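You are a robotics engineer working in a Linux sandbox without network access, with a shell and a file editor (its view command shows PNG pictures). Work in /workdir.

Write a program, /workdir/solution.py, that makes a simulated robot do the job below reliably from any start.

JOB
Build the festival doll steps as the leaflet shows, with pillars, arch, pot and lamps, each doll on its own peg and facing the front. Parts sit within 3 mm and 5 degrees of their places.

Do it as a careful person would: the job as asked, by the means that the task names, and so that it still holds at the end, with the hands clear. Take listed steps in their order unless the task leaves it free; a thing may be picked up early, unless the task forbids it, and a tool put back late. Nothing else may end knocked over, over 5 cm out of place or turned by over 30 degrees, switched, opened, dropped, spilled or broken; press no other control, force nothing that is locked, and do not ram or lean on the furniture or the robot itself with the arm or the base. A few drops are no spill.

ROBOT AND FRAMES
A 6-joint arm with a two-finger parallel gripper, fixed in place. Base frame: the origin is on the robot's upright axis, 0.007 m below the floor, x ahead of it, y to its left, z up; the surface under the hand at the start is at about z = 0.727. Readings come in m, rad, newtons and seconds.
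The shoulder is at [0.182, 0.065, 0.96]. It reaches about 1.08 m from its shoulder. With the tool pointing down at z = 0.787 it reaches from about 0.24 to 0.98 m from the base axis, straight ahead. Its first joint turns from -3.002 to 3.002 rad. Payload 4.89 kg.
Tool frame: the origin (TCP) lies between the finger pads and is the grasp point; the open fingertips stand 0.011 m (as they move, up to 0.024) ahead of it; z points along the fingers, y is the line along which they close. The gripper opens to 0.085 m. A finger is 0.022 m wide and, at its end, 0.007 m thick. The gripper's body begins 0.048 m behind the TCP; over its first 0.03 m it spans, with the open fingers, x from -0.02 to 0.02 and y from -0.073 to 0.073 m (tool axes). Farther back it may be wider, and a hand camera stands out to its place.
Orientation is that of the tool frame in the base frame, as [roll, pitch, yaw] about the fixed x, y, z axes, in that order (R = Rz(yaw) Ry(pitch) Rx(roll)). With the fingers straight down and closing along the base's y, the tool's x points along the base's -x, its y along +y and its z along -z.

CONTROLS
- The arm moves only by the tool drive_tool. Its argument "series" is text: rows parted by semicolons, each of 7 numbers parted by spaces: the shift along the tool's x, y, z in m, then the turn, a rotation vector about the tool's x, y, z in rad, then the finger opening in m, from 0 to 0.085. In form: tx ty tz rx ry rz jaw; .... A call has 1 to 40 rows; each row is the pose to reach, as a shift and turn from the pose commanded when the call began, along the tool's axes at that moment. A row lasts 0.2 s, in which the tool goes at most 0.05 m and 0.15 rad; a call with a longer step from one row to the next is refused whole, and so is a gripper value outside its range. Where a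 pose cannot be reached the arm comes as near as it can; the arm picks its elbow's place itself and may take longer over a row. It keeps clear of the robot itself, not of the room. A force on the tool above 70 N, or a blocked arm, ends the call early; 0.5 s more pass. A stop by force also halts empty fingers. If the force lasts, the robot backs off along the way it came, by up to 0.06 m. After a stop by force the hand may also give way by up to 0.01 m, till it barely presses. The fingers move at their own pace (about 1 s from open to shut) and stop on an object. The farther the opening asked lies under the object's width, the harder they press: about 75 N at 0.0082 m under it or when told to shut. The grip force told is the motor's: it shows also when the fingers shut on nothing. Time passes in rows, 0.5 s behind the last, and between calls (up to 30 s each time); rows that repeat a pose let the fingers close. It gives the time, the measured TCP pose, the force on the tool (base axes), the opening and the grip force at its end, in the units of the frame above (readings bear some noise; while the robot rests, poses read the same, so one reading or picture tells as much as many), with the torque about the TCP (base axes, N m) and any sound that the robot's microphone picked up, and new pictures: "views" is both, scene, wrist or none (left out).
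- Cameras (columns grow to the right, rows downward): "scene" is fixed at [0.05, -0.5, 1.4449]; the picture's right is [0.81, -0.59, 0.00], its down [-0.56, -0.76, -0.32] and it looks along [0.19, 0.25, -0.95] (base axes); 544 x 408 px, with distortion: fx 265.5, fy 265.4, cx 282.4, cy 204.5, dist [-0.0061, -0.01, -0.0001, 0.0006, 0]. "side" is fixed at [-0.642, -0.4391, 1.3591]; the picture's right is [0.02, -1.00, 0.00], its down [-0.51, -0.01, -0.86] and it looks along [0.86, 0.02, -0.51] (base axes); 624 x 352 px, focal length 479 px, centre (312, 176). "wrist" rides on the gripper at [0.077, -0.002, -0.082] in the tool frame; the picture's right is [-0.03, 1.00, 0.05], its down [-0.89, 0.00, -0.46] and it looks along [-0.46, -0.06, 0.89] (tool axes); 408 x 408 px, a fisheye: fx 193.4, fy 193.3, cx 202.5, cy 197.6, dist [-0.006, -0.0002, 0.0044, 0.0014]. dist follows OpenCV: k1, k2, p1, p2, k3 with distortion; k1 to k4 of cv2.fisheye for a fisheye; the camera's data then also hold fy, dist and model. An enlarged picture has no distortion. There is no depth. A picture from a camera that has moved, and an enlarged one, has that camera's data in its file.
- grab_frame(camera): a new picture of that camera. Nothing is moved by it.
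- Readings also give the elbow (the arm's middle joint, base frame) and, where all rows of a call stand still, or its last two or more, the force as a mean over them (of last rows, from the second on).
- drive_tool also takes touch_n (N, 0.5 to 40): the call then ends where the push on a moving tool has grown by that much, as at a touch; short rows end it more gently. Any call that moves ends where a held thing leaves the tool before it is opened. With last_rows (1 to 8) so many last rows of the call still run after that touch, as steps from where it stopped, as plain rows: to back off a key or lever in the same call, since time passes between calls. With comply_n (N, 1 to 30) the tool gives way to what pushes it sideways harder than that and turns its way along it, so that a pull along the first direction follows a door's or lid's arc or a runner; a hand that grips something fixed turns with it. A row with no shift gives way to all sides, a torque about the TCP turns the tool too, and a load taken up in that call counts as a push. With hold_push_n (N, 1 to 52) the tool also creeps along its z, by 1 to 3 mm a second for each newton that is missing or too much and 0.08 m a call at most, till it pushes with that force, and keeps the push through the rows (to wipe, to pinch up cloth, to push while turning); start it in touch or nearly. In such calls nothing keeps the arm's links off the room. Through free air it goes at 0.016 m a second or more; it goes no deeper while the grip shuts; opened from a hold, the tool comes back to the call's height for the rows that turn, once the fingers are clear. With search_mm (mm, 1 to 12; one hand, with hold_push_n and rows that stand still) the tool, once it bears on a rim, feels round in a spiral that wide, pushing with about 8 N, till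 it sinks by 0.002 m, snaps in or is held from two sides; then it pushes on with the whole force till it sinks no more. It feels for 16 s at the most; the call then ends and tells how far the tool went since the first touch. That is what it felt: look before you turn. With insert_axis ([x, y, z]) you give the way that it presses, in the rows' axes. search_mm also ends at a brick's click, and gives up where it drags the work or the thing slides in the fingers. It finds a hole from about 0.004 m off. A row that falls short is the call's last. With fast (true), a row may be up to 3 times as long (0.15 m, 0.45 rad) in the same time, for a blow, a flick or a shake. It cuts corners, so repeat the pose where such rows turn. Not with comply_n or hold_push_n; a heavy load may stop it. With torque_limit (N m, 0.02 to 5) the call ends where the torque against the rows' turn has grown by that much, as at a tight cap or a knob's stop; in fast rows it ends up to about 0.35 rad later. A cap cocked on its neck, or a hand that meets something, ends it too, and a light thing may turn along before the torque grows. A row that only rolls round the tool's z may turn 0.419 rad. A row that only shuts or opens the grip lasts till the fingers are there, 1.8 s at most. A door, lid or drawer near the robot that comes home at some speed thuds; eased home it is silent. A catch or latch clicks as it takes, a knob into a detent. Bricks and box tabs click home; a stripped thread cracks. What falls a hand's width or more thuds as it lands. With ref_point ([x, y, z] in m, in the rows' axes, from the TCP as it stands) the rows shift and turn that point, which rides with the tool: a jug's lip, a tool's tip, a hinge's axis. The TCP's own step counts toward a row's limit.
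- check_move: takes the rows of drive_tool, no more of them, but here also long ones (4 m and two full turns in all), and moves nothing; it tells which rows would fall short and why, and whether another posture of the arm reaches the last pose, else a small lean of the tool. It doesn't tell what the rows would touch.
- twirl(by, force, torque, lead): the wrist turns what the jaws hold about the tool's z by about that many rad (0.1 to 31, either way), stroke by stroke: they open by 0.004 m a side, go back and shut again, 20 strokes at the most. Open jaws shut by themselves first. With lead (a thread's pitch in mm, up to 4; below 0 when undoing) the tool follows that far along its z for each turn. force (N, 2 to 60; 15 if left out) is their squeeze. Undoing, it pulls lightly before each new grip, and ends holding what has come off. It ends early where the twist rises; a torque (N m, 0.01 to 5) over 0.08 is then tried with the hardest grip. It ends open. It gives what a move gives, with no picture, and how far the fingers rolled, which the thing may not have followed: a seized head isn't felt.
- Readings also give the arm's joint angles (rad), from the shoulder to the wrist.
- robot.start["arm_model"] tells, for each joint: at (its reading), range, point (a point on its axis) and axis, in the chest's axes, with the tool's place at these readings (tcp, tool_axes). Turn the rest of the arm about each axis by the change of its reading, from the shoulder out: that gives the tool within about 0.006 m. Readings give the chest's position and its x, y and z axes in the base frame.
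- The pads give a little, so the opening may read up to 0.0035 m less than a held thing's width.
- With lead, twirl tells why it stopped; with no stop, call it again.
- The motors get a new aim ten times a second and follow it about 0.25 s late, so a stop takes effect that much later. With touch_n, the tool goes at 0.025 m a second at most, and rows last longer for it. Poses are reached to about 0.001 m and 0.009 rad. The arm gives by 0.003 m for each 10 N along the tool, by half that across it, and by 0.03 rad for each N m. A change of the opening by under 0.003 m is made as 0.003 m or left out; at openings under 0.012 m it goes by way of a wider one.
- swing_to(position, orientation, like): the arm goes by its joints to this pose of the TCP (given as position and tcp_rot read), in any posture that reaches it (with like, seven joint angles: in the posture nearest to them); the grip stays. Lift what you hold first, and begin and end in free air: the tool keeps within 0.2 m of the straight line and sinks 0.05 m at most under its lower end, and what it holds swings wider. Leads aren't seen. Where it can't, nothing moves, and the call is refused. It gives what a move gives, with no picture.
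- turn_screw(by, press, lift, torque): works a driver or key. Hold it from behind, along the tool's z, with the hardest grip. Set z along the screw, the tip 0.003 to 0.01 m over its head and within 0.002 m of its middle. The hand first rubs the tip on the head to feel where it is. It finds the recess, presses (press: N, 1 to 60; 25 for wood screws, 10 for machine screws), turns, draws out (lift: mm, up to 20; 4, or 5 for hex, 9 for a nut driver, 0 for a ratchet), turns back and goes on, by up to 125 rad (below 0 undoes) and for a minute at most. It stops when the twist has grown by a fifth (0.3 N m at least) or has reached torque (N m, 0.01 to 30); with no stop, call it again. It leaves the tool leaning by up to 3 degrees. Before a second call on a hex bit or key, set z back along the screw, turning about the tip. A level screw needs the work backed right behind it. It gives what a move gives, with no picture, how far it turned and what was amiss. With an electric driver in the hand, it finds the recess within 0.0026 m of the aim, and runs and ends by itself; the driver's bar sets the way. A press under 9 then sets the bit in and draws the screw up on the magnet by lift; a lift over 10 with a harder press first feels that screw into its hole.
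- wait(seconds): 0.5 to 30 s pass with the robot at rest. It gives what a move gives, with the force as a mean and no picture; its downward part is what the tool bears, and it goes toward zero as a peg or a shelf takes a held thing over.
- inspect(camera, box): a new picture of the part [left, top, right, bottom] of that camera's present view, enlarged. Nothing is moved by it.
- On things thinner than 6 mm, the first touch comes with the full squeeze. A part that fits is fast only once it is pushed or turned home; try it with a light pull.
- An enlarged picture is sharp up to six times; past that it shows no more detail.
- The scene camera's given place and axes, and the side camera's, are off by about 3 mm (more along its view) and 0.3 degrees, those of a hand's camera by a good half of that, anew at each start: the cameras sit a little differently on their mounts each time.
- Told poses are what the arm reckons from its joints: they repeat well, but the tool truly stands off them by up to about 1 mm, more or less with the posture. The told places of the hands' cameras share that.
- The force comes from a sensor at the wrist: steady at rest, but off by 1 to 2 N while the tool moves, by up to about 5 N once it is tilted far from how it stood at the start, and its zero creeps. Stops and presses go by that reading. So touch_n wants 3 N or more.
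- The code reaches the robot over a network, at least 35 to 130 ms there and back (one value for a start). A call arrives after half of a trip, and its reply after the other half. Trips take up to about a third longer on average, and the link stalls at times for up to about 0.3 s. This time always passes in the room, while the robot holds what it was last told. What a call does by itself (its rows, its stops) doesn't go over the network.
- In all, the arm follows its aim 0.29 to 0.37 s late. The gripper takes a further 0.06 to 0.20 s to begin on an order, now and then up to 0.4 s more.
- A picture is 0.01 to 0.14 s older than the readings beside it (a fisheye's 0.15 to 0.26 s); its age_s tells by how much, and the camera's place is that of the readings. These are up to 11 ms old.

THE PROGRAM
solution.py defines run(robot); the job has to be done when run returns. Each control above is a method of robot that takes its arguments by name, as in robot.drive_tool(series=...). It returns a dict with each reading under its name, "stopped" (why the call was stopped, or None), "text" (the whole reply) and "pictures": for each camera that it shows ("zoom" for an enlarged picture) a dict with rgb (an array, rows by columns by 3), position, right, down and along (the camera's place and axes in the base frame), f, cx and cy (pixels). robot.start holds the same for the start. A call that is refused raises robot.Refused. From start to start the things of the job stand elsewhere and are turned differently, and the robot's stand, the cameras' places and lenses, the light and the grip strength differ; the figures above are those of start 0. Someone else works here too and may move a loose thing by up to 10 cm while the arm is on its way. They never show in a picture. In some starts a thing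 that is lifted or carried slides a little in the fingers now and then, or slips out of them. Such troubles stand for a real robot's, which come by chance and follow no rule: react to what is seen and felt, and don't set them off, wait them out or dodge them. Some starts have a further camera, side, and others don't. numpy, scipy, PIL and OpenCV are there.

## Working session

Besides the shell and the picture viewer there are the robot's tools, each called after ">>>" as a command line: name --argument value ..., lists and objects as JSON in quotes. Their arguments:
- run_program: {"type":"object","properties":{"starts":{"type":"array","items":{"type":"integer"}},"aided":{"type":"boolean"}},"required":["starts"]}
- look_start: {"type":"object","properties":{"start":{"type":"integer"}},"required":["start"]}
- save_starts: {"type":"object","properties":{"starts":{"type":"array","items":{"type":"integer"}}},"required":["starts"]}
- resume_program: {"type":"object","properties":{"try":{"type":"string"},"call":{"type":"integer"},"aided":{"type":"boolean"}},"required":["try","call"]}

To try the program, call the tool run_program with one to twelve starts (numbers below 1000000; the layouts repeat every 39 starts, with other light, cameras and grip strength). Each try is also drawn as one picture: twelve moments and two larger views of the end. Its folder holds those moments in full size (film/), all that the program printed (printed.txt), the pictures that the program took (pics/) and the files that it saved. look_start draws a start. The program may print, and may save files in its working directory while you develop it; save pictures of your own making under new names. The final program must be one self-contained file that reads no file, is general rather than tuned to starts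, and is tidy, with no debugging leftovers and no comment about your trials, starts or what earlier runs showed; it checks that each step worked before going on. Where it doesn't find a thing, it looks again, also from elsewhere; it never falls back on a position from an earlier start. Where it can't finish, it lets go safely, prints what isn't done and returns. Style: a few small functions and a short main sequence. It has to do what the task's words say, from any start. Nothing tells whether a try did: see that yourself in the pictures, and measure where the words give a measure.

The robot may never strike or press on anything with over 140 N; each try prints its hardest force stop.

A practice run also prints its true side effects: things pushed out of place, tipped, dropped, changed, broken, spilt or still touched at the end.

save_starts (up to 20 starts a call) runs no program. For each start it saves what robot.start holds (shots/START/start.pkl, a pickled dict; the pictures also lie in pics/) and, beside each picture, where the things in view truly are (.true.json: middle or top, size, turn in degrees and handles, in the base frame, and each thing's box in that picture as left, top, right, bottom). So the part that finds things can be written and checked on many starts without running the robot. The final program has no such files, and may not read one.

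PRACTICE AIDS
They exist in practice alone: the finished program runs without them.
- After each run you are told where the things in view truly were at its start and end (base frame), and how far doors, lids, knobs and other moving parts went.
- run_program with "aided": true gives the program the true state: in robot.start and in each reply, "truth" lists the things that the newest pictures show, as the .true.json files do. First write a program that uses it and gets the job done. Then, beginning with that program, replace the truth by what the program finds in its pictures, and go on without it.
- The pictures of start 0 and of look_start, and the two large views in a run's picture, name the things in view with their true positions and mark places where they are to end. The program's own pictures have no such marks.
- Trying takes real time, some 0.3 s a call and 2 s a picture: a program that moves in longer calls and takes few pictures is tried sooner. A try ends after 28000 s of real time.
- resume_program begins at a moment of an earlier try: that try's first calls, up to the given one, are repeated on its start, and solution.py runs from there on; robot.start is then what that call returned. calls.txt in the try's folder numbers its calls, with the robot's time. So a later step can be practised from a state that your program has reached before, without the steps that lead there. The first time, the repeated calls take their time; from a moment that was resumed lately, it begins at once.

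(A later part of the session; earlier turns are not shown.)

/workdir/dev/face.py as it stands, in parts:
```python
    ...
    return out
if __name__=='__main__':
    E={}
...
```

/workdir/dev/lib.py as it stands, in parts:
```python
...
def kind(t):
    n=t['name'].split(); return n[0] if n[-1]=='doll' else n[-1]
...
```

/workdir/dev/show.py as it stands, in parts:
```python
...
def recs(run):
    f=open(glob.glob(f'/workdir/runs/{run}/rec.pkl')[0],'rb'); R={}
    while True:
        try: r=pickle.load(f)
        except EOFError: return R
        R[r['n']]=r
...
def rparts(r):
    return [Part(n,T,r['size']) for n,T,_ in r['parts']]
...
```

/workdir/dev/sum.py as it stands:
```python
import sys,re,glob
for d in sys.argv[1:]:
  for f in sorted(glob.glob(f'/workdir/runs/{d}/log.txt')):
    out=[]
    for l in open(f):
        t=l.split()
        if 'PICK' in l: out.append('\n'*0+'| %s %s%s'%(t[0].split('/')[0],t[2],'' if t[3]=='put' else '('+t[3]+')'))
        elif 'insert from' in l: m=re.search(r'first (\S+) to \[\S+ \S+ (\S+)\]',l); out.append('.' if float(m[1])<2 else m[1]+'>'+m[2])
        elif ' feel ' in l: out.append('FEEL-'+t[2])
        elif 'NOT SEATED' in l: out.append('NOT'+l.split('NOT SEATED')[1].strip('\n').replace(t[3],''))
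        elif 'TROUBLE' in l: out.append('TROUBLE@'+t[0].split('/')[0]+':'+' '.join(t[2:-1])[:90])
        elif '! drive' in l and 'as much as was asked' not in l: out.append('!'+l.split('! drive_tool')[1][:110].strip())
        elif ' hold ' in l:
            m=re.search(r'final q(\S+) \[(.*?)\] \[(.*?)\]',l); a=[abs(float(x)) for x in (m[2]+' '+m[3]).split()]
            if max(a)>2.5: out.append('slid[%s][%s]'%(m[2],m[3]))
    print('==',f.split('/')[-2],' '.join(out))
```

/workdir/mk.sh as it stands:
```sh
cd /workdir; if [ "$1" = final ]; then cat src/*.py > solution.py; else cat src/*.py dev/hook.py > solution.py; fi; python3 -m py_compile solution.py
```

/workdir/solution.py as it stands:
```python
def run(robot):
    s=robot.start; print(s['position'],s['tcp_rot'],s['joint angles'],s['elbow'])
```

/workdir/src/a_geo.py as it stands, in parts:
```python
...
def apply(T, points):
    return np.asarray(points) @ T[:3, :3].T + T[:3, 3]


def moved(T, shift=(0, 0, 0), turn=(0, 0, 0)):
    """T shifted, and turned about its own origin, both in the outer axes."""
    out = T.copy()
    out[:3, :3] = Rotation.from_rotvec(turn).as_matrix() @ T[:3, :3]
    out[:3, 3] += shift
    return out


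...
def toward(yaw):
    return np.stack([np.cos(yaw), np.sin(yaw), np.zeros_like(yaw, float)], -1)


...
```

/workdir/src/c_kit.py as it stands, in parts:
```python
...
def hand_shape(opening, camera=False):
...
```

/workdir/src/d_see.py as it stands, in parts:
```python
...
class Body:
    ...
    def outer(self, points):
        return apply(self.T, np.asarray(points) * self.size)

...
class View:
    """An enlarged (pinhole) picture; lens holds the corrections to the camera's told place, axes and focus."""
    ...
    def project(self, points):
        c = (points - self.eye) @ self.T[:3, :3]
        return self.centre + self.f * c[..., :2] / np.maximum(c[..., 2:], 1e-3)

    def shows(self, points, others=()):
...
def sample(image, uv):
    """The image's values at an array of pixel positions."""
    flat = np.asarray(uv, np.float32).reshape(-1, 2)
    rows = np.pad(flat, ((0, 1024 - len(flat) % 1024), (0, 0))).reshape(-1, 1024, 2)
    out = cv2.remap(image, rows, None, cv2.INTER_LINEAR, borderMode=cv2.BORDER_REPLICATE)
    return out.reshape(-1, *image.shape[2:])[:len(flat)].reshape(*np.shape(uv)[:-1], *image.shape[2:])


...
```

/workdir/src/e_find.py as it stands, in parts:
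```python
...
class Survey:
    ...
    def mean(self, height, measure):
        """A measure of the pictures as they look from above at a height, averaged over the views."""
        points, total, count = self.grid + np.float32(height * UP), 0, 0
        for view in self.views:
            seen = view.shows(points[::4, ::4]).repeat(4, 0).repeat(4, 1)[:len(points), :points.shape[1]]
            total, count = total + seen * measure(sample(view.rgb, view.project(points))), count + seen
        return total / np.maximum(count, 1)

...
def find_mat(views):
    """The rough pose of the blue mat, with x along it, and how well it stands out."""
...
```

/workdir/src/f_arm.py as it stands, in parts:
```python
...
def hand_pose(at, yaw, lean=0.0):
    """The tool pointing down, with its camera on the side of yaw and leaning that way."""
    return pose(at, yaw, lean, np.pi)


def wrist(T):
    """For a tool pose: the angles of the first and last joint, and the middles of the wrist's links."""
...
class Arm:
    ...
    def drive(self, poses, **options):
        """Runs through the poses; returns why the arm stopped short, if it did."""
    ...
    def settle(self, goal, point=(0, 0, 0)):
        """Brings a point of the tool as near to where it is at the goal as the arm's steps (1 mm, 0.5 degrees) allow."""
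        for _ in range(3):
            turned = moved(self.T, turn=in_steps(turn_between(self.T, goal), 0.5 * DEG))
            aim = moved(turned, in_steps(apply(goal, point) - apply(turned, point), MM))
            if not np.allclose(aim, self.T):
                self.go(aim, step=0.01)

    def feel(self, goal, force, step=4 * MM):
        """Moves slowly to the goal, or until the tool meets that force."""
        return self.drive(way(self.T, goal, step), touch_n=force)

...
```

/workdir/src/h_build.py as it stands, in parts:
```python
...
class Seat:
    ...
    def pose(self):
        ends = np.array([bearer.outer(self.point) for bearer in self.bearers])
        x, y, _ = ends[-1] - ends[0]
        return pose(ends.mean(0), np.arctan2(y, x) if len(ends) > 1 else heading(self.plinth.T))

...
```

View /workdir/runs/024_start75/film.png

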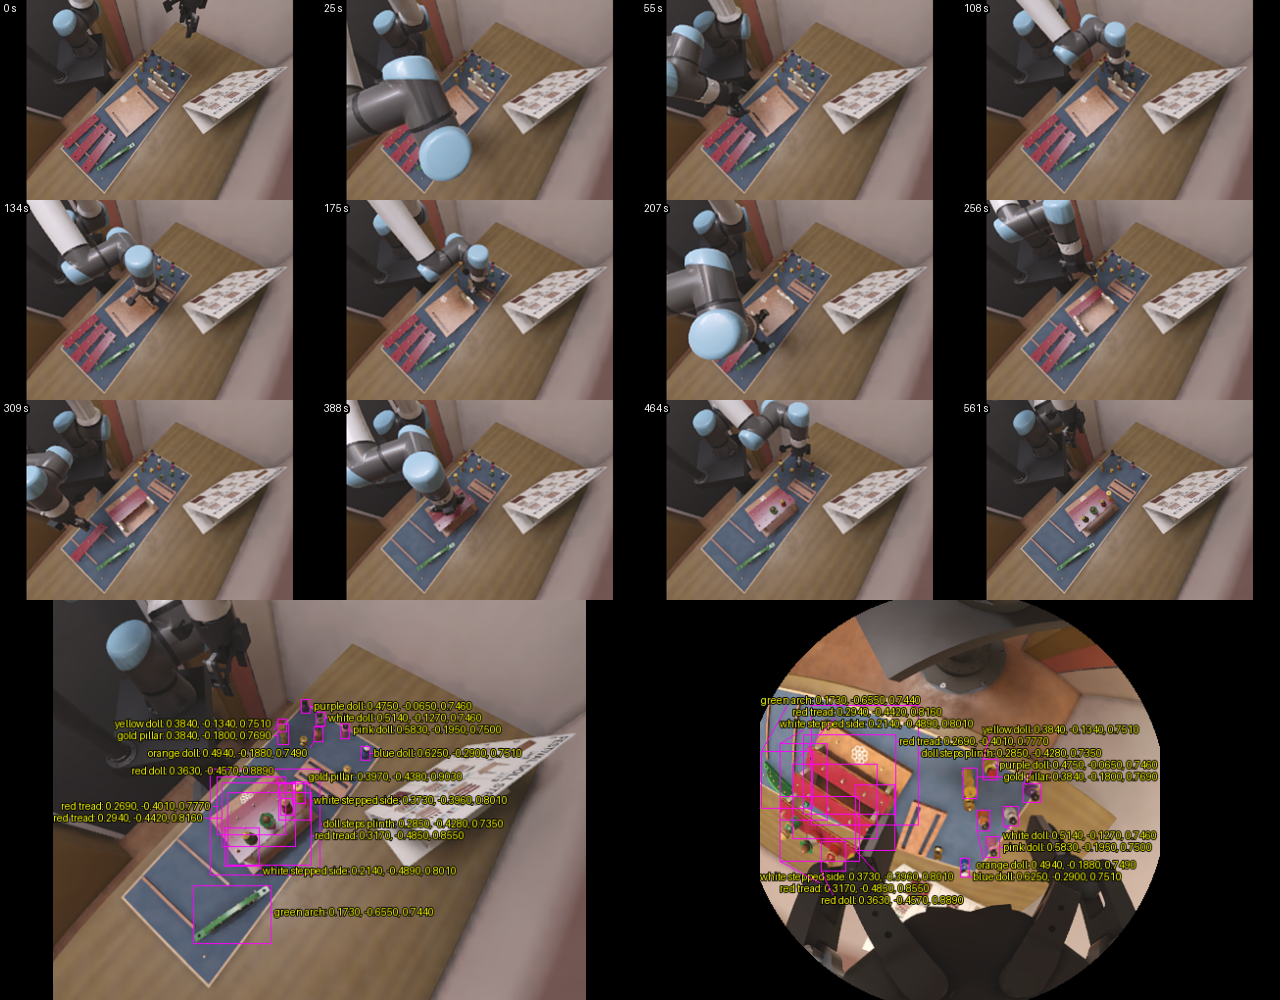

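```bash
cd /workdir && sh mk.sh && cat dev/lib.py | head -70; cat > dev/t5.py <<'E'
from dev.lib import *
def back(T):
    sw,_,links=wrist(T); w=links[-1]; out=toward(sw); r=(w-FIRST_AXIS)@out; h=w[2]-0.96; d=np.hypot(r,h)
    return -.425*np.cos(np.arctan2(h,r)+np.arccos(np.clip((.425**2+d*d-.392**2)/(2*.425*d),-1,1)))
if __name__=='__main__':
  ims=[]
  for n in range(39):
    s=pickle.load(open(f'shots/{n}/start.pkl','rb'))
    v=View(s['pictures']['scene']); M=find_mat([v])[1]; M=M@pose(yaw=np.pi*(M[:2,1]@M[:2,3]>0))
    x,y=np.meshgrid(np.arange(-.9,.9,.007),np.arange(.6,-.6,-.007))
    P=apply(M,np.stack([x,y,0*x],-1)); im=(sample(v.rgb,v.project(P))*v.shows(P)[...,None]).astype(np.uint8)[...,::-1].copy()
    b=inverse(M)[:3,3]; cv2.circle(im,(int((b[0]+.9)/.007),int((.6-b[1])/.007)),3,(0,0,255),-1); cv2.putText(im,str(n),(3,14),0,.5,(0,255,255)); ims.append(im)
    tr=[t for f in glob.glob(f'shots/{n}/pics/*.true.json') for t in (lambda j: j if isinstance(j,list) else j.get('things',j))(json.load(open(f)))]
    bs=sorted((back(hand_pose((*t['centre'][:2],.73+.13),0)),t['name']) for t in tr if 'centre' in t)
    print(n,'q2 %.2f'%s['joint angles'][1],'need %.2f'%bs[-1][0],bs[-1][1][:8],end=' | ')
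  ims.append(ims[0]*0)
  cv2.imwrite('v/a.png',np.vstack([np.hstack(ims[i:i+8]) for i in range(0,40,8)]))
E
./py dev/t5.py
```

```text
from dev.util import mont,pickle,json,rect
import sys,glob,time
for f in sorted(glob.glob('/workdir/src/*.py')): exec(compile(open(f).read(),f,'exec'))
def mkview(d,lens=None,w=85):
    T=np.eye(4);T[:3,:3]=d['tR'];T[:3,3]=d['tp']
    return View(d,lens,Body(hand_shape(w),T))
def draw(v,bodies,k=2):
    im=cv2.resize(v.rgb.astype(np.uint8)[...,::-1],None,fx=k,fy=k,interpolation=cv2.INTER_CUBIC)
    for b in bodies:
        t=Traces(b,v,[o for o in bodies if o is not b],0.001)
        if not len(t.points): continue
        _,s=t.pull(np.zeros(len(t.uv)),0.25*MM)
        for u,q in zip(t.uv,s): cv2.circle(im,tuple(int(x) for x in ((u+.5)*k-.5)*16),10,(0,255,0) if q>0.5 else (0,0,255),-1,cv2.LINE_AA,4)
    return im
def kind(t):
    n=t['name'].split(); return n[0] if n[-1]=='doll' else n[-1]
def tbody(t,size):
    k=kind(t); return Body(KIT[k],pose([*t['centre'][:2],t['foot_top_z'][0]],(t['yaw']-(0 if k in('tread','arch') else 90))*DEG),size)
def load9(s,run='009'):
    S=pickle.load(open(f'runs/{run}_start{s}/data.pkl','rb'))
    S['t']=json.load(open(f'shots/{s}/pics/000_scene.true.json'))['things']
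    S['V']=lambda tag,lens:[View(p,lens,Body(hand_shape(w/MM),T)) for g,p,T,w in S['pics'] if g in tag]
    return S
class R: pass
def bench9(s,run='012'):
    S=load9(s,run); r=R(); r.start=S['start']; b=Bench(r); b.arm.lens[:]=S['lens']; b.plinth.T=S['P']; b.set_mat(S['mat2'])
    for p in b.parts: p.size=S['size']
    return S,b
0 q2 0.00 need 0.11 blue dol | 1 q2 0.31 need 0.03 gold pil | 2 q2 0.10 need 0.12 gold pil | 3 q2 0.20 need 0.10 gold pil | 4 q2 -0.01 need 0.07 red trea | 5 q2 0.03 need -0.01 gold pil | 6 q2 0.30 need 0.03 gold pil | 7 q2 0.11 need 0.05 red trea | 8 q2 -0.01 need -0.02 gold pil | 9 q2 0.12 need -0.05 gold pil | 10 q2 -0.13 need 0.09 gold pil | 11 q2 0.03 need -0.04 red trea | 12 q2 0.11 need 0.03 gold pil | 13 q2 -0.30 need 0.01 red trea | 14 q2 0.09 need 0.08 gold pil | 15 q2 0.08 need 0.01 red trea | 16 q2 -0.20 need 0.11 red trea | 17 q2 0.25 need 0.03 gold pil | 18 q2 -0.02 need 0.05 gold pil | 19 q2 -0.03 need 0.16 gold pil | 20 q2 0.23 need -0.00 gold pil | 21 q2 0.05 need -0.00 gold pil | 22 q2 0.21 need 0.02 gold pil | 23 q2 0.23 need -0.03 gold pil | 24 q2 -0.26 need 0.11 gold pil | 25 q2 0.06 need 0.09 gold pil | 26 q2 0.06 need -0.03 red trea | 27 q2 0.03 need 0.05 red trea | 28 q2 0.24 need 0.11 gold pil | 29 q2 0.20 need 0.03 red trea | 30 q2 -0.01 need -0.01 red trea | 31 q2 -0.14 need 0.14 gold pil | 32 q2 -0.04 need 0.02 red trea | 33 q2 0.11 need 0.05 red trea | 34 q2 0.15 need 0.11 red trea | 35 q2 0.07 need 0.01 gold pil | 36 q2 -0.05 need 0.05 yellow d | 37 q2 0.19 need 0.09 gold pil | 38 q2 0.21 need -0.02 gold pil | 
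```

View /workdir/v/a.png

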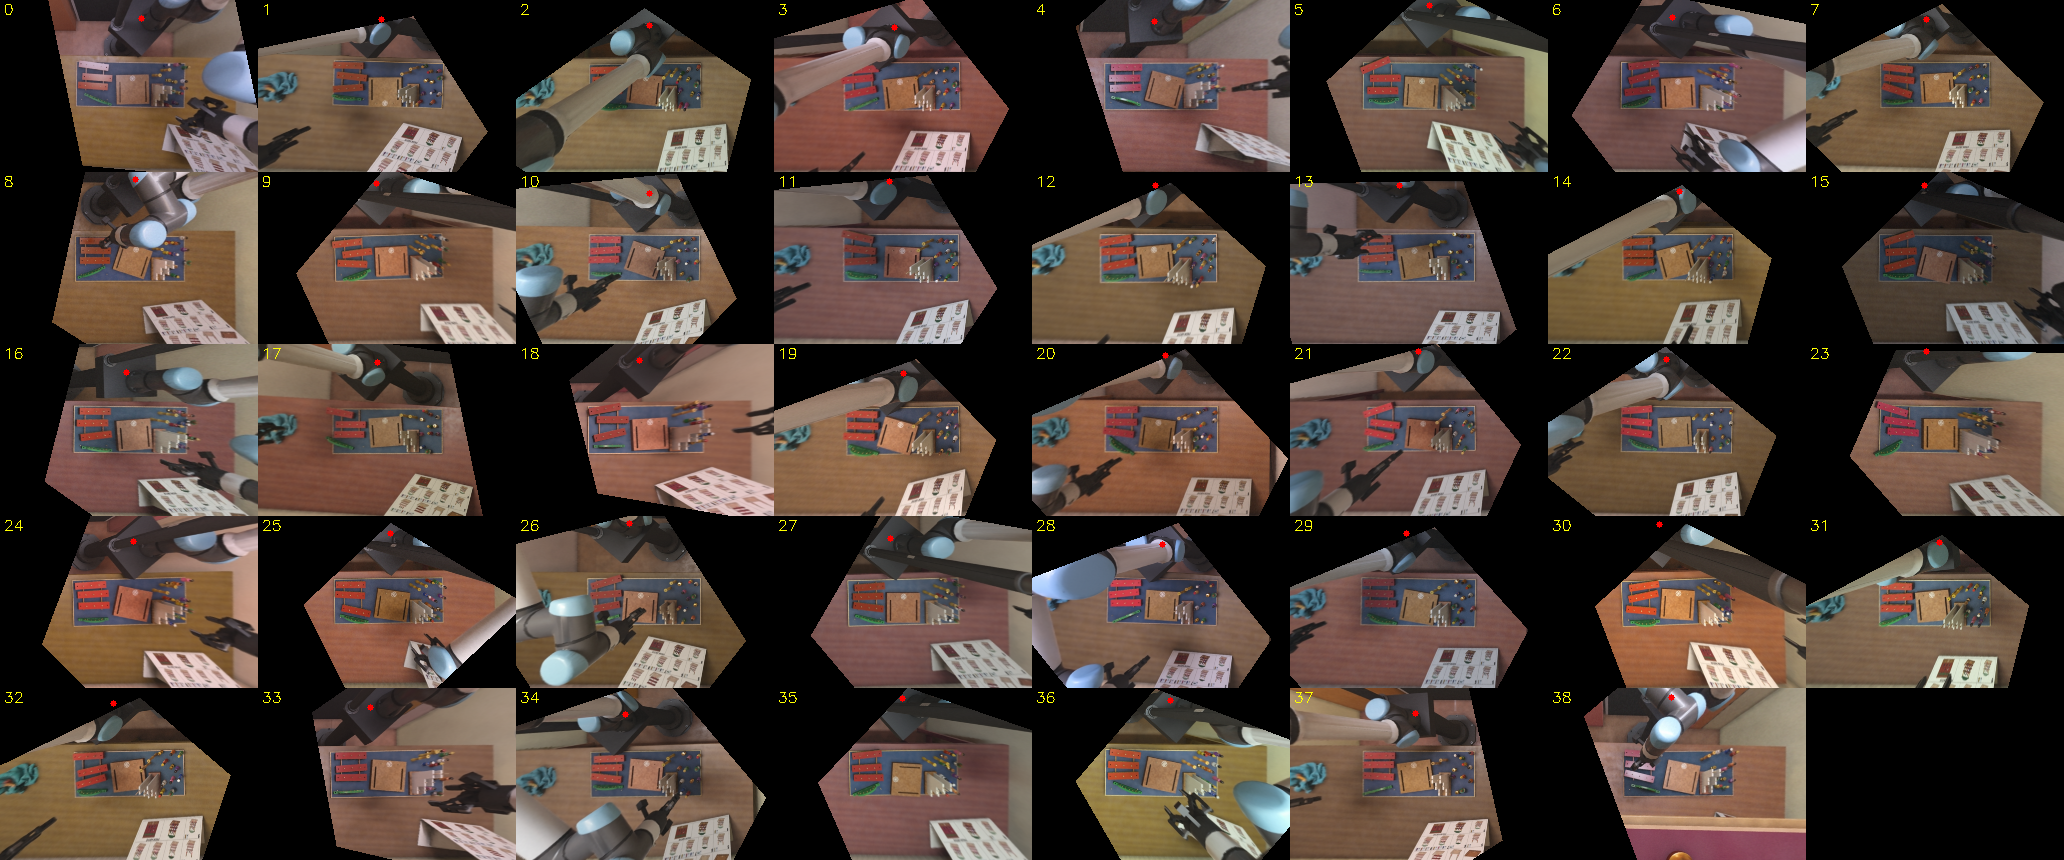

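```bash
cd /workdir && cat > dev/t6.py <<'E'
from dev.show import *
from dev.t5 import back
np.set_printoptions(precision=2,suppress=True)
def ends(T):
    sw=wrist(T)[0]; e=FIRST_AXIS-toward(sw)*back(T); return np.array([e,e+.134*toward(sw+np.pi/2),e+.2*toward(sw+np.pi/2)])
for run,p,o in (('022_start41',[0.2529,-0.1192,0.9961],2.828),('022_start75',[0.3099,-0.17,1.0026],2.709)):
    M=recs(run)[30]['mat']; T=hand_pose(p,o); print(run,'back %.2f'%back(T),apply(inverse(M),ends(T))[:,:2].ravel(),'base',inverse(M)[:2,3])
for d in sorted(glob.glob('runs/022*')):
    R=recs(d[5:]); M=R[15]['mat']; E=np.array([apply(inverse(M),ends(r['T']))[1] for r in R.values()]); k=E[:,1].argmax()
    print(d,'base',inverse(M)[:2,3],'max',E[k,:2],list(R.values())[k]['by'],'back %.2f'%max(back(r['T']) for r in R.values()))
E
./py dev/t6.py; python3 - <<'E'
import json,glob
S={}
for f in glob.glob('/workdir/shots/*/pics/*.true.json'):
    for t in json.load(open(f))['things']: S.setdefault(t['name'],t)
print(list(S))
E
```

```text
022_start41 back 0.31 [0.19 0.68 0.32 0.63 0.38 0.61] base [0.03 0.44]
022_start75 back 0.21 [0.16 0.67 0.29 0.64 0.35 0.63] base [0.07 0.51]
runs/022_start100 base [-0.06  0.49] max [0.13 0.63] watch<scan back 0.20
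runs/022_start111 base [-0.1   0.46] max [0.05 0.62] watch<scan back 0.25
runs/022_start41 base [0.03 0.44] max [0.19 0.64] watch<examine back 0.28
runs/022_start44 base [0.08 0.56] max [0.24 0.59] watch<scan back 0.11
runs/022_start48 base [-0.09  0.52] max [0.09 0.6 ] watch<scan back 0.16
runs/022_start58 base [0.01 0.4 ] max [0.25 0.62] watch<scan back 0.30
runs/022_start64 base [0.   0.47] max [0.15 0.63] watch<examine back 0.23
runs/022_start67 base [0.03 0.42] max [0.17 0.61] watch<examine back 0.32
runs/022_start74 base [0.04 0.53] max [0.19 0.6 ] watch<scan back 0.16
runs/022_start75 base [0.05 0.52] max [0.21 0.62] watch<examine back 0.17
runs/022_start85 base [-0.07  0.45] max [0.1  0.63] watch<scan back 0.27
runs/022_start91 base [-0.12  0.51] max [0.04 0.6 ] watch<scan back 0.20
['doll steps plinth', 'white stepped side', 'red tread', 'gold pillar', 'green arch', 'white doll', 'orange doll', 'purple doll', 'blue doll', 'pink doll', 'yellow doll', 'red doll', 'silver toy pot']
```

```bash
cd /workdir && cat > dev/t7.py <<'E'
from dev.lib import *
from dev.t5 import back
def end(T):
    sw=wrist(T)[0]; return FIRST_AXIS-toward(sw)*back(T)+.134*toward(sw+np.pi/2)
L={}
for n in range(39):
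    s=pickle.load(open(f'shots/{n}/start.pkl','rb'))
    v=View(s['pictures']['scene']); M=find_mat([v])[1]; M=M@pose(yaw=np.pi*(M[:2,1]@M[:2,3]>0))
    tr=[t for f in glob.glob(f'shots/{n}/pics/*.true.json') for t in json.load(open(f))['things']]
    L[n]=(M,tr)
    y=lambda T: apply(inverse(M),end(T))[1]
    print(n,'base %.2f start %.2f need %.2f'%(inverse(M)[1,3],y(pose(s['position'],*s['tcp_rot'][::-1])),max(y(hand_pose((*t['centre'][:2],.73+.15),0)) for t in tr)),end=' | ')
pickle.dump(L,open('dev/layouts.pkl','wb'))
E
./py dev/t7.py
```

```text
0 base 0.47 start 0.40 need 0.55 | 1 base 0.47 start 0.25 need 0.51 | 2 base 0.42 start 0.26 need 0.52 | 3 base 0.41 start 0.25 need 0.50 | 4 base 0.45 start 0.40 need 0.49 | 5 base 0.56 start 0.49 need 0.54 | 6 base 0.48 start 0.26 need 0.50 | 7 base 0.46 start 0.29 need 0.49 | 8 base 0.55 start 0.39 need 0.51 | 9 base 0.52 start 0.48 need 0.50 | 10 base 0.45 start 0.40 need 0.53 | 11 base 0.54 start 0.42 need 0.50 | 12 base 0.50 start 0.40 need 0.53 | 13 base 0.51 start 0.59 need 0.48 | 14 base 0.47 start 0.41 need 0.55 | 15 base 0.50 start 0.46 need 0.49 | 16 base 0.40 start 0.35 need 0.49 | 17 base 0.47 start 0.26 need 0.49 | 18 base 0.49 start 0.44 need 0.54 | 19 base 0.40 start 0.35 need 0.54 | 20 base 0.52 start 0.34 need 0.51 | 21 base 0.54 start 0.46 need 0.53 | 22 base 0.49 start 0.29 need 0.50 | 23 base 0.55 start 0.47 need 0.51 | 24 base 0.42 start 0.43 need 0.52 | 25 base 0.47 start 0.37 need 0.55 | 26 base 0.54 start 0.50 need 0.51 | 27 base 0.45 start 0.49 need 0.47 | 28 base 0.40 start 0.24 need 0.50 | 29 base 0.48 start 0.28 need 0.51 | 30 base 0.54 start 0.56 need 0.51 | 31 base 0.42 start 0.45 need 0.52 | 32 base 0.49 start 0.42 need 0.51 | 33 base 0.47 start 0.34 need 0.48 | 34 base 0.42 start 0.40 need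 0.48 | 35 base 0.52 start 0.52 need 0.52 | 36 base 0.51 start 0.38 need 0.55 | 37 base 0.42 start 0.20 need 0.49 | 38 base 0.53 start 0.33 need 0.52 | 
```

```bash
cd /workdir && cat > dev/t8.py <<'E'
from dev.show import *
# report changes of true pose of things that are not being handled
for run in sys.argv[1:]:
  for d in sorted(glob.glob('runs/'+run)):
    R=recs(d[5:]); last={}; out=[]
    for n,r in R.items():
        for i,(name,T,s) in enumerate(r['parts']):
            if T is None or r['held']==i: last.pop(i,None); continue
            c=apply(T,KIT[name].box.mean(0)*r['size']); ts=[t for t in r['truth'] or [] if kind(t)==name and norm(t['centre']-c)<0.012]
            if ts:
                t=ts[0]
                if i in last:
                    m,u=last[i]; dp=norm(np.subtract(t['centre'],u['centre']))/MM; dy=(t['yaw']-u['yaw']+180)%360-180
                    if dp>.8 or abs(dy)>1.1: out.append('%s%s v%d-%d %.1fmm %d°'%(name,'*'*s,m,n,dp,dy))
                last[i]=(n,t)
    print(d[5:],out)
E
./py dev/t8.py '022*'; grep -n -A14 "PICK pillar" runs/022_start74/log.txt | cut -c1-170 | head -18; python3 dev/sum.py 022_start48; tail -8 runs/022_start48/log.txt | cut -c1-250; tail -5 runs/022_start48/calls.txt | cut -c1-200
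```

```text
022_start100 ['tread* v48-49 1.0mm 0°', 'tread* v48-49 1.4mm 0°', 'tread* v81-82 1.0mm 0°', 'tread* v82-83 1.0mm 0°', 'white* v144-145 1.0mm 0°', 'purple* v151-152 1.0mm 0°']
022_start111 []
022_start41 ['orange v19-20 1.0mm 0°', 'side* v41-42 1.0mm 0°', 'tread* v55-56 1.0mm 0°', 'tread* v76-77 1.4mm 0°', 'yellow* v126-127 1.0mm 0°', 'yellow* v127-128 1.0mm 0°', 'yellow* v134-135 1.0mm 0°']
022_start44 ['red v20-21 1.0mm 0°', 'tread v27-28 1.0mm 0°', 'plinth v36-37 1.0mm 0°', 'side* v36-37 1.0mm 0°', 'side* v37-38 1.0mm 0°', 'tread* v57-58 1.0mm 0°', 'tread* v71-72 1.0mm 0°', 'pillar* v92-93 1.0mm 0°', 'pillar* v93-94 1.0mm 0°', 'arch* v99-100 1.0mm 0°', 'pillar* v99-100 1.0mm 0°', 'arch* v100-101 1.0mm 0°', 'pillar* v100-101 1.0mm 0°', 'pillar* v105-106 1.0mm 0°', 'pink* v106-107 1.0mm 1°', 'pillar* v117-118 1.0mm 0°', 'arch* v118-119 1.0mm 0°', 'pillar* v118-119 1.0mm 0°', 'arch* v119-120 1.0mm 0°', 'tread* v125-126 1.0mm 0°', 'arch* v125-126 1.0mm 0°', 'arch* v126-127 1.0mm 0°', 'pillar* v133-134 1.0mm 0°', 'pillar* v139-140 1.0mm 0°', 'pillar* v140-141 1.0mm 0°']
022_start48 []
022_start58 []
022_start64 ['side* v62-63 1.0mm 0°', 'side* v62-63 1.0mm 0°', 'tread* v62-63 1.0mm 0°', 'side* v63-64 1.0mm 0°', 'pillar* v90-91 1.0mm 0°', 'pillar* v91-92 1.0mm -1°', 'pillar* v97-98 1.0mm 0°', 'tread* v122-123 1.0mm 0°', 'pink* v122-123 1.0mm 0°', 'tread* v136-137 1.0mm 0°', 'tread* v137-138 1.0mm 0°']
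022_start67 ['side* v44-45 1.0mm 0°', 'pillar* v93-94 1.0mm 0°', 'red* v93-94 1.4mm 0°', 'pillar* v94-95 1.0mm 0°', 'red* v94-95 1.4mm 0°', 'tread* v107-108 1.0mm 0°', 'tread* v121-122 1.0mm 0°']
022_start74 ['side* v34-35 1.4mm 0°', 'side* v35-36 1.0mm 0°', 'side* v40-41 1.0mm 0°', 'side* v41-42 1.0mm 0°', 'side* v42-43 1.0mm 0°', 'side* v48-49 1.0mm 0°', 'side* v49-50 1.0mm 0°', 'side* v63-64 1.0mm 0°', 'side* v64-65 1.0mm 0°', 'side* v70-71 1.0mm 0°', 'side* v71-72 1.0mm 0°', 'red* v78-79 0.0mm 3°', 'side* v84-85 1.0mm 0°', 'side* v84-85 1.0mm 0°', 'tread* v84-85 1.0mm 0°', 'pillar* v84-85 1.0mm 0°', 'side* v85-86 1.0mm 0°', 'side* v85-86 1.0mm 0°', 'tread* v85-86 1.0mm 0°', 'side* v98-99 1.0mm 0°', 'side* v98-99 1.0mm 0°', 'tread* v98-99 1.0mm 0°', 'tread* v98-99 1.0mm 0°', 'side* v99-100 1.0mm 0°', 'tread* v99-100 1.0mm 0°', 'tread* v99-100 1.0mm 0°', 'side* v105-106 1.0mm 0°', 'tread* v113-114 1.0mm 0°', 'tread* v114-115 1.0mm 0°', 'arch* v120-121 1.0mm 0°', 'arch* v121-122 1.0mm 0°']
022_start75 ['tread* v43-44 1.4mm 0°', 'tread* v57-58 1.0mm 0°', 'tread* v72-73 1.0mm 0°', 'tread* v78-79 1.0mm 0°', 'tread* v78-79 1.0mm 0°', 'red* v78-79 1.0mm 0°', 'red* v79-80 1.0mm 0°']
022_start85 ['side* v34-35 1.0mm 0°', 'side* v41-42 1.0mm 0°', 'tread* v62-63 1.0mm -1°', 'tread* v63-64 1.0mm 0°', 'arch* v111-112 1.0mm 0°', 'arch* v112-113 1.0mm 0°']
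022_start91 ['plinth v29-30 1.0mm 0°', 'plinth v38-39 1.0mm 0°', 'side* v38-39 1.0mm -1°', 'side* v38-39 1.4mm 0°', 'side* v39-40 1.0mm 0°', 'side* v87-88 1.0mm 0°', 'pink v100-101 87.7mm 177°']
129:310/516 PICK pillar put yaw -100 lean -0 [0 -0 82] room 28.4
130-313/521   fit pick pillar [76] q0.75 [0.2 -0.2 0.0][0.0 -0.0 0.0]
131-317/530   width 21.5
132-320/534   hold pillar [77] q0 0.87 qz 0.88 qf 0.87 final q0.87 [0.2 -0.3 -0.0] [-0.2 0.2 0.0]
133-320/534   fit insert side [77] q0.83 [0.5 0.3 0.0][-0.0 0.0 -0.0]
134-323/543   insert from [-0.1 -0.2 20.7][0.2 0.1 -0.0] first 0.2 to [-0.0 -0.0 0.2] F [0.6 0.6 0.0]
135-324/543   hold pillar [78] q0 0.90 qz 0.90 qf 0.90 final q0.90 [-0.1 0.1 0.0] [-0.0 0.1 -0.0]
136-329/551   fit examine pillar [79] q0.94 [-0.4 -0.4 0.4][-0.1 -0.0 -0.0]
137-332/555   fit examine pillar [79, 80] q0.92 [0.1 0.5 -0.4][-0.1 -0.0 0.0]
138-332/555 SEATED pillar [-0.5 0.2 0.1] tilt 0.1 turn -0.0
139-335/558   fit examine pillar [81] q0.95 [0.0 0.1 -0.3][-0.0 -0.1 -0.0]
140-338/561   fit examine pillar [81, 82] q0.94 [-0.1 0.1 -0.0][0.1 0.0 -0.0]
141:340/561 PICK pillar put yaw -100 lean -0 [0 -0 82] room 19.5
142-343/566   fit pick pillar [83] q0.80 [0.1 0.2 0.0][-0.0 0.0 0.0]
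143-347/575   width 21.2
144-350/579   hold pillar [84] q0 0.83 qz 0.83 qf 0.83 final q0.83 [0.1 0.4 -0.0] [-0.5 0.1 0.0]
145-350/579   fit insert side [84] q0.89 [-0.5 0.3 0.0][0.0 -0.0 -0.0]
146-356/594   insert from [-0.6 -0.2 20.2][-0.2 0.2 0.2] first 0.8 to [-0.4 0.6 0.8] F [0.0 0.0 1.3]
== 022_start48 | 50 side . | 83 side !{'stopped': 'stopped in row 26: the held thing left the tool; the commanded pose is now the measured one', 'h TROUBLE@93:the arm stopped: stopped in row 26: the held thing left the tool; the commanded pose is no
75/142 SEATED side [-0.0 -0.5 -0.2] tilt 0.2 turn 0.2
78/144   fit examine side [24] q0.72 [1.8 2.7 -2.6][1.2 -0.4 -1.2]
81/148   fit examine side [24, 25] q0.79 [-1.6 -2.9 2.3][-1.2 0.4 1.3]
83/148 PICK side put yaw 90 lean -0 [-47 0 106] room 30.0
86/153   fit pick side [26] q0.77 [-0.0 -0.2 0.0][-0.0 0.0 0.0]
91/165   width 50.3
93/172   ! drive_tool {'stopped': 'stopped in row 26: the held thing left the tool; the commanded pose is now the measured one', 'heard': 'thud', 'stopped in row 26': 'the held thing left the tool; the commanded pose is now the measured one'}
93/172 TROUBLE the arm stopped: stopped in row 26: the held thing left the tool; the commanded pose is now the measured one go<travel<insert<put<build
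89 160.9 s drive_tool
90 163.0 s drive_tool
91 165.3 s drive_tool
92 165.6 s check_move
93 171.5 s drive_tool
```

```bash
cd /workdir && cat > dev/t9.py <<'E'
from dev.show import *
R=recs('022_start74')
for n in range(76,83):
    r=R[n]; P=rparts(r); red=[p for p in P if p.name=='red'][0]
    g=lambda p: hand_shape(round(r['w']/MM),True).gap(apply(inverse(r['T']),p.outer(p.shape.cloud))/MM)
    print(n,r['by'],r['call'],'w %.0f'%(r['w']/MM),'gap red %.1f'%g(red),'min other',min((round(g(p),1),p.name) for p in P if p.T is not None),[(t['yaw'],t['centre']) for t in r['truth'] if kind(t)=='red'],(inverse(P[0].T)@r['T'])[:3,3].round(3))
E
./py dev/t9.py
```

```text
76 pick<pick 313 w 85 gap red 30.0 min other (np.float64(30.0), 'arch') [(-44.0, [0.436, -0.28, 0.882])] [-0.201 -0.157  0.13 ]
77 measure_hold<measure_hold 320 w 20 gap red 30.0 min other (np.float64(0.0), 'pillar') [(-44.0, [0.436, -0.28, 0.882])] [-0.061 -0.088  0.257]
78 measure_hold<measure_hold 324 w 20 gap red 19.0 min other (np.float64(0.0), 'pillar') [(-44.0, [0.436, -0.28, 0.882])] [-0.064 -0.088  0.211]
79 watch<examine 329 w 85 gap red 30.0 min other (np.float64(30.0), 'arch') [(-41.0, [0.436, -0.28, 0.882])] [-0.079 -0.167  0.275]
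80 watch<examine 332 w 85 gap red 30.0 min other (np.float64(30.0), 'arch') [(-41.0, [0.436, -0.28, 0.882])] [-0.02  -0.156  0.276]
81 watch<examine 335 w 85 gap red 30.0 min other (np.float64(30.0), 'arch') [(-41.0, [0.436, -0.28, 0.882])] [-0.075 -0.216  0.146]
82 watch<examine 338 w 85 gap red 30.0 min other (np.float64(30.0), 'arch') [(-41.0, [0.436, -0.28, 0.882])] [-0.136 -0.227  0.147]
```

```bash
cd /workdir && for s in 58 111 44 75 91 41 64 67 74 85 100; do echo "== $s"; awk '/PICK tread/{exit} /PICK|insert from|SEATED/{$1="";print}' runs/022_start$s/log.txt | sed 's/PICK side put//; s/insert from//' | cut -c1-120; done
```

```text
== 58
  yaw 90 lean -0 [-49 0 110] room 29.3
  [0.2 0.4 15.5][0.0 -0.3 0.2] first 0.2 to [-0.3 0.4 0.2] F [-0.3 0.1 0.7]
 SEATED side [-0.3 0.3 -0.3] tilt 0.1 turn 0.3
  yaw 180 lean 0 [0 0 74] room 30.0
  [-0.1 0.2 15.3][-0.1 0.1 0.1] first 11.8 to [-0.8 0.2 11.8] F [0.4 -0.2 0.9]
  [-0.1 0.5 15.8][-0.3 -0.1 0.2] first 11.8 to [-0.5 0.9 11.8] F [-0.3 0.0 1.7]
  [-2.1 0.6 15.7][0.1 -0.1 -0.3] first 12.5 to [-1.9 0.4 12.3] F [-0.5 -0.5 1.1]
  [-0.5 -1.7 15.9][-0.1 -0.3 -0.1] first 10.5 to [0.2 -1.0 9.2] F [-0.3 0.8 -0.2]
  [1.6 0.5 15.4][-0.1 0.0 0.1] first 10.0 to [2.0 0.4 8.6] F [0.7 -0.2 0.9]
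  [0.1 2.1 16.1][-0.0 0.1 -0.2] first 10.5 to [-0.3 2.0 10.5] F [0.3 -0.8 1.3]
== 111
  yaw 0 lean -0 [0 0 73] room 5.1
  [0.1 -0.2 15.6][0.0 0.3 0.1] first 0.6 to [-0.1 -0.2 0.6] F [0.3 -0.2 0.8]
 SEATED side [0.4 -0.2 0.0] tilt 0.1 turn 0.2
  yaw 0 lean -0 [0 0 73] room 19.9
  [-0.4 -0.8 15.0][0.2 -0.3 -0.1] first 9.7 to [-1.5 -0.2 3.8] F [0.0 -0.9 1.2]
  [0.1 0.6 15.3][0.1 0.1 0.0] first 10.5 to [-0.9 -0.1 3.0] F [0.6 0.7 0.5]
  [1.6 -0.0 15.7][-0.3 -0.1 0.1] first 11.6 to [2.0 -0.1 10.2] F [0.5 -0.7 0.8]
  [-0.5 2.3 15.7][-0.0 0.3 0.1] first 14.8 to [-2.2 2.7 13.7] F [0.6 -1.2 0.4]
  [-1.9 0.2 15.6][-0.3 0.1 0.1] first 14.5 to [-1.9 0.2 13.9] F [-0.2 0.8 1.2]
  [0.0 -1.1 15.1][0.1 -0.2 0.2] first 11.4 to [0.8 -0.7 9.6] F [0.6 0.8 -0.2]
== 44
  yaw 180 lean 0 [0 0 73] room 5.1
  [-0.5 0.2 15.3][0.1 -0.2 -0.1] first 10.2 to [-0.5 0.0 0.1] F [0.0 -0.4 1.4]
 SEATED side [-0.1 -0.6 -0.3] tilt 0.2 turn 0.1
  yaw 180 lean 0 [0 0 73] room 30.0
  [-0.2 -0.5 15.9][0.2 0.0 0.2] first 10.5 to [0.0 0.2 8.8] F [0.3 -0.3 0.4]
  [0.5 -0.3 15.5][-0.2 -0.1 0.2] first 0.3 to [0.3 0.2 0.3] F [-0.1 0.4 1.5]
 SEATED side [0.7 0.0 0.1] tilt 0.2 turn -0.1
== 75
  yaw 90 lean -0 [-49 0 109] room 29.5
  [0.0 0.8 15.3][-0.0 0.0 -0.2] first 10.0 to [-0.7 0.2 9.7] F [-0.4 1.0 2.4]
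  [-0.0 -0.0 16.1][-0.1 0.1 0.1] first -0.5 to [0.3 -0.3 -0.5] F [-0.2 0.3 1.2]
 SEATED side [-0.1 0.1 -0.2] tilt 0.2 turn 0.2
  yaw 180 lean 0 [0 0 73] room 14.4
  [-0.2 -0.5 15.4][0.1 0.1 0.2] first -0.4 to [-0.2 -0.3 -0.4] F [0.0 0.4 1.7]
 SEATED side [0.6 -0.3 0.2] tilt 0.0 turn 0.0
== 91
  yaw 0 lean 25 [6 0 76] room 6.3
  [0.1 -0.2 16.4][-0.1 0.2 -0.2] first 10.1 to [0.2 0.2 -1.1] F [1.3 -0.8 0.6]
 SEATED side [0.6 0.1 -0.8] tilt 0.1 turn -0.0
  yaw 90 lean -0 [-49 0 110] room 30.0
  [0.2 -0.2 15.4][-0.0 -0.0 -0.1] first 10.6 to [0.5 0.5 8.6] F [0.4 0.4 -0.1]
  [0.6 -0.0 15.6][-0.1 -0.1 -0.1] first 10.5 to [0.1 0.1 9.6] F [0.2 0.3 0.7]
  [0.2 1.6 15.8][-0.1 -0.2 -0.0] first 10.9 to [0.4 0.4 -0.1] F [1.1 0.3 1.3]
 SEATED side [0.8 -0.1 -0.2] tilt 0.3 turn 0.1
== 41
  yaw 90 lean -0 [-48 0 108] room 29.3
  [-0.0 -0.4 15.5][-0.0 0.1 -0.2] first -0.1 to [0.1 -0.0 -0.1] F [-0.9 0.6 2.7]
 SEATED side [-0.2 0.1 0.1] tilt 0.2 turn -0.0
  yaw 90 lean -0 [-48 0 108] room 30.0
  [0.4 -0.3 15.7][0.2 -0.0 0.2] first 0.4 to [-0.0 -0.0 0.4] F [0.5 0.1 1.2]
 SEATED side [-0.5 0.1 0.2] tilt 0.1 turn 0.2
== 64
  yaw 90 lean -0 [-47 0 106] room 28.4
  [0.4 0.3 15.7][0.3 0.1 -0.1] first -0.4 to [-0.1 0.3 -0.4] F [-0.1 0.2 1.1]
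 SEATED side [-0.1 -0.1 -0.1] tilt 0.2 turn 0.1
  yaw 180 lean 0 [0 0 78] room 7.8
  [-0.1 0.3 14.9][-0.2 -0.1 0.2] first 10.6 to [-0.0 -1.3 -0.4] F [0.0 -0.2 0.8]
 SEATED side [-0.2 -1.2 -0.4] tilt 0.1 turn -0.0
== 67
  yaw 90 lean -0 [-47 0 107] room 28.6
  [-0.1 0.2 15.1][0.0 -0.1 0.1] first -0.3 to [-0.2 -0.3 -0.3] F [0.3 -0.4 1.4]
 SEATED side [-0.7 0.1 -0.0] tilt 0.2 turn 0.1
  yaw 90 lean -0 [-47 0 107] room 30.0
  [0.0 0.3 15.0][-0.1 0.1 0.2] first -0.3 to [0.2 0.1 -0.3] F [-0.1 0.0 0.6]
 SEATED side [0.2 0.1 0.4] tilt 0.2 turn 0.2
== 74
  yaw 180 lean -15 [4 0 73] room 8.1
  [0.3 0.4 14.8][-0.0 0.1 -0.0] first -0.2 to [0.1 0.1 -0.2] F [-0.4 -0.6 1.9]
 SEATED side [0.5 -0.2 -0.3] tilt 0.1 turn 0.0
  yaw 180 lean 0 [0 0 71] room 30.0
  [-0.1 -0.4 14.7][-0.1 0.2 -0.0] first -0.1 to [-0.1 -0.3 -0.1] F [0.8 0.1 1.2]
 SEATED side [-0.0 -0.2 -0.6] tilt 0.1 turn -0.1
== 85
  yaw 90 lean -0 [-46 0 105] room 27.2
  [0.3 0.2 14.6][0.1 0.2 0.1] first -0.9 to [0.5 -0.3 -0.9] F [0.6 -0.2 -0.1]
 SEATED side [0.6 0.2 -0.3] tilt 0.2 turn 0.1
  yaw 0 lean -0 [0 0 71] room 14.6
  [-0.1 0.6 15.1][-0.2 0.0 -0.2] first -0.3 to [-0.2 0.6 -0.3] F [0.3 -0.4 0.3]
 SEATED side [0.1 0.5 -0.4] tilt 0.1 turn -0.1
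== 100
  yaw 90 lean -0 [-47 0 106] room 28.5
  [-0.4 0.1 15.1][-0.1 -0.1 0.3] first -0.2 to [-0.7 -0.1 -0.2] F [0.0 0.0 0.8]
 SEATED side [-0.5 0.3 -0.2] tilt 0.2 turn 0.1
  yaw 90 lean -0 [-47 0 106] room 30.0
  [-0.2 0.0 15.1][0.0 -0.3 0.2] first 0.2 to [-0.7 -0.3 0.2] F [0.3 0.1 0.8]
 SEATED side [-0.6 0.4 -0.3] tilt 0.2 turn 0.3
```

```bash
cd /workdir && grep -n "insert from\|hold side" runs/022_start58/log.txt | sed -n 4,7p | cut -c1-150; sed -n 92,102p runs/022_start58/calls.txt; cat > dev/p3.py <<'E'

def run(robot):
    arm=Arm(robot); arm.jaw=0.0; T0=arm.T
    def pl():
        o=robot.grab_frame(camera='wrist'); return [(t['centre'][:2],t['yaw']) for t in o['truth'] if 'plinth' in t['name']]
    def A(fl): arm.drive(way(arm.T, moved(arm.T,(fl-6*MM-arm.T[2,3])*UP),MM),touch_n=20,comply_n=2)
    def B(fl): arm.drive(way(arm.T, moved(arm.T,(fl-6*MM-arm.T[2,3])*UP),MM),touch_n=22)
    def C(fl): arm.drive([arm.T]*15,hold_push_n=12,comply_n=1.5)
    def D(fl): arm.drive(way(arm.T, moved(arm.T,(fl-4*MM-arm.T[2,3])*UP),0.5*MM),touch_n=15,comply_n=1)
    print(pl())
    for name,V in (('A',A),('D',D),('B',B),('C',C)):
        out=[]
        for dx,dy,dw in ((0,0,0),(2,0,0),(1,1,0),(1,-1,0),(1,0,.5),(1,0,-.5)):
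            G=moved(T0,T0[:3,:3]@(dx*MM,dy*MM,0),dw*DEG*UP)
            arm.settle(G,(0,0,0.07)); z=T0[2,3]; fl=z-15.3*MM
            arm.feel(moved(arm.T,-19*MM*UP),4,MM); a=(arm.T[2,3]-fl)/MM
            if a>1: V(fl)
            out.append('%.1f>%.1f'%(a,(arm.T[2,3]-fl)/MM))
            try: arm.go(moved(arm.T,(z+.005-arm.T[2,3])*UP),step=.005)
            except Trouble as e: print(e)
        print(name,out,pl())
E
cat src/*.py dev/p3.py > solution.py
```

```text
20:93/175   hold side [27] q0 0.79 qz 0.75 qf 0.83 final q0.79 [0.7 -1.5 -0.0] [0.3 0.2 0.2]
22:98/184   insert from [-0.1 0.2 15.3][-0.1 0.1 0.1] first 11.8 to [-0.8 0.2 11.8] F [0.4 -0.2 0.9]
23:99/184   hold side [28] q0 0.86 qz 0.87 qf 0.88 final q0.86 [-0.3 0.0 0.0] [0.1 -0.2 -0.5]
24:101/187   hold side [29] q0 0.86 qz 0.88 qf 0.94 final q0.86 [0.3 -0.0 -0.0] [0.1 0.1 -0.1]
92 174.9 s drive_tool
93 175.0 s inspect
94 177.8 s drive_tool
95 179.2 s drive_tool
96 180.5 s drive_tool
97 182.4 s drive_tool
98 183.9 s drive_tool
99 184.0 s inspect
100 187.0 s drive_tool
101 187.1 s inspect
102 189.9 s drive_tool
```

>>> resume_program --try "022_start58" --call 96 --aided true

```text
start 58: the program crashed; ended at 181 s after 0 calls; force stops 0; side effects: golu side0 is still touched; picture: runs/025_start58/film.png
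truly, at the start (base frame, m): doll steps plinth middle [0.299, -0.315, 0.739], turned -148.0 degrees; white stepped side middle [0.457, -0.202, 0.8], turned 49.0 degrees; white stepped side middle [0.489, -0.165, 0.8], turned 49.0 degrees; red tread middle [0.022, -0.4, 0.743], turned 46.0 degrees; red tread middle [0.086, -0.448, 0.743], turned 46.0 degrees; red tread middle [0.125, -0.518, 0.743], turned 45.0 degrees; gold pillar middle [0.329, -0.118, 0.774], turned -107.0 degrees; gold pillar middle [0.327, -0.056, 0.774], turned -137.0 degrees; green arch middle [0.212, -0.568, 0.749], turned -147.0 degrees; white doll middle [0.58, -0.032, 0.751], turned 69.0 degrees; orange doll middle [0.385, 0.002, 0.754], turned -128.0 degrees; purple doll middle [0.521, 0.032, 0.751], turned -68.0 degrees; blue doll middle [0.48, 0.006, 0.756], turned -147.0 degrees; pink doll middle [0.415, 0.06, 0.755], turned -143.0 degrees; yellow doll middle [0.485, -0.08, 0.756], turned 106.0 degrees; red doll middle [0.441, 0.092, 0.76], turned -31.0 degrees
truly, at the end (base frame, m): doll steps plinth middle [0.299, -0.315, 0.739], turned -148.0 degrees; white stepped side middle [0.228, -0.38, 0.822], turned -147.0 degrees; white stepped side middle [0.388, -0.28, 0.806], turned -148.0 degrees; red tread middle [0.022, -0.4, 0.743], turned 46.0 degrees; red tread middle [0.086, -0.448, 0.743], turned 46.0 degrees; red tread middle [0.125, -0.518, 0.743], turned 45.0 degrees; gold pillar middle [0.329, -0.118, 0.774], turned -107.0 degrees; gold pillar middle [0.327, -0.056, 0.774], turned -137.0 degrees; green arch middle [0.212, -0.568, 0.749], turned -147.0 degrees; white doll middle [0.58, -0.032, 0.751], turned 69.0 degrees; orange doll middle [0.385, 0.002, 0.754],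 turned -128.0 degrees; purple doll middle [0.521, 0.032, 0.751], turned -68.0 degrees; blue doll middle [0.48, 0.006, 0.756], turned -147.0 degrees; pink doll middle [0.415, 0.06, 0.755], turned -143.0 degrees; yellow doll middle [0.485, -0.08, 0.756], turned 106.0 degrees; red doll middle [0.441, 0.092, 0.76], turned -31.0 degrees
Traceback (most recent call last):
  File "solution.py", line 1104, in run
    arm=Arm(robot); arm.jaw=0.0; T0=arm.T
  File "solution.py", line 612, in __init__
    self.fisheye = View(robot.start["pictures"]["wrist"])
                        ~~~~~~~~~~~~~~~~~~~~~~~^^^^^^^^^
KeyError: 'wrist'
```

```bash
cd /workdir && sed -i "s/    arm=Arm(robot); arm.jaw/    robot.start['pictures']=robot.grab_frame(camera='wrist')['pictures']; arm=Arm(robot); arm.jaw/" dev/p3.py && cat src/*.py dev/p3.py > solution.py
```

```text
(no output)
```

>>> resume_program --try "022_start58" --call 96 --aided true

```text
start 58: the program ran to its end; ended at 431 s after 124 calls; force stops 0; side effects: golu side0 is still touched; picture: runs/026_start58/film.png
truly, at the start (base frame, m): doll steps plinth middle [0.299, -0.315, 0.739], turned -148.0 degrees; white stepped side middle [0.457, -0.202, 0.8], turned 49.0 degrees; white stepped side middle [0.489, -0.165, 0.8], turned 49.0 degrees; red tread middle [0.022, -0.4, 0.743], turned 46.0 degrees; red tread middle [0.086, -0.448, 0.743], turned 46.0 degrees; red tread middle [0.125, -0.518, 0.743], turned 45.0 degrees; gold pillar middle [0.329, -0.118, 0.774], turned -107.0 degrees; gold pillar middle [0.327, -0.056, 0.774], turned -137.0 degrees; green arch middle [0.212, -0.568, 0.749], turned -147.0 degrees; white doll middle [0.58, -0.032, 0.751], turned 69.0 degrees; orange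 doll middle [0.385, 0.002, 0.754], turned -128.0 degrees; purple doll middle [0.521, 0.032, 0.751], turned -68.0 degrees; blue doll middle [0.48, 0.006, 0.756], turned -147.0 degrees; pink doll middle [0.415, 0.06, 0.755], turned -143.0 degrees; yellow doll middle [0.485, -0.08, 0.756], turned 106.0 degrees; red doll middle [0.441, 0.092, 0.76], turned -31.0 degrees
truly, at the end (base frame, m): doll steps plinth middle [0.299, -0.315, 0.739], turned -148.0 degrees; white stepped side middle [0.229, -0.38, 0.824], turned -148.0 degrees; white stepped side middle [0.388, -0.28, 0.806], turned -148.0 degrees; red tread middle [0.022, -0.4, 0.743], turned 46.0 degrees; red tread middle [0.086, -0.448, 0.743], turned 46.0 degrees; red tread middle [0.125, -0.518, 0.743], turned 45.0 degrees; gold pillar middle [0.329, -0.118, 0.774], turned -107.0 degrees; gold pillar middle [0.327, -0.056, 0.774], turned -137.0 degrees; green arch middle [0.212, -0.568, 0.749], turned -147.0 degrees; white doll middle [0.58, -0.032, 0.751], turned 69.0 degrees; orange doll middle [0.385, 0.002, 0.754], turned -128.0 degrees; purple doll middle [0.521, 0.032, 0.751], turned -68.0 degrees; blue doll middle [0.48, 0.006, 0.756], turned -147.0 degrees; pink doll middle [0.415, 0.06, 0.755], turned -143.0 degrees; yellow doll middle [0.484, -0.08, 0.756], turned 106.0 degrees; red doll middle [0.441, 0.092, 0.76], turned -31.0 degrees
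[([0.299, -0.315], -148.0)]
A ['12.1>12.0', '11.7>11.7', '11.7>11.6', '11.8>11.5', '12.0>11.5', '11.8>11.6'] [([0.299, -0.315], -148.0)]
D ['11.7>11.1', '11.8>4.9', '12.0>11.3', '10.5>1.7', '11.8>11.3', '11.7>0.1'] [([0.299, -0.315], -148.0)]
B ['11.3>11.2', '11.5>11.2', '11.2>11.2', '10.2>-0.6', '11.6>11.2', '11.3>11.0'] [([0.299, -0.315], -148.0)]
C ['11.4>11.0', '11.1>10.8', '10.8>10.6', '-1.0>-1.0', '10.7>10.5', '6.8>-1.6'] [([0.299, -0.315], -148.0)]
```

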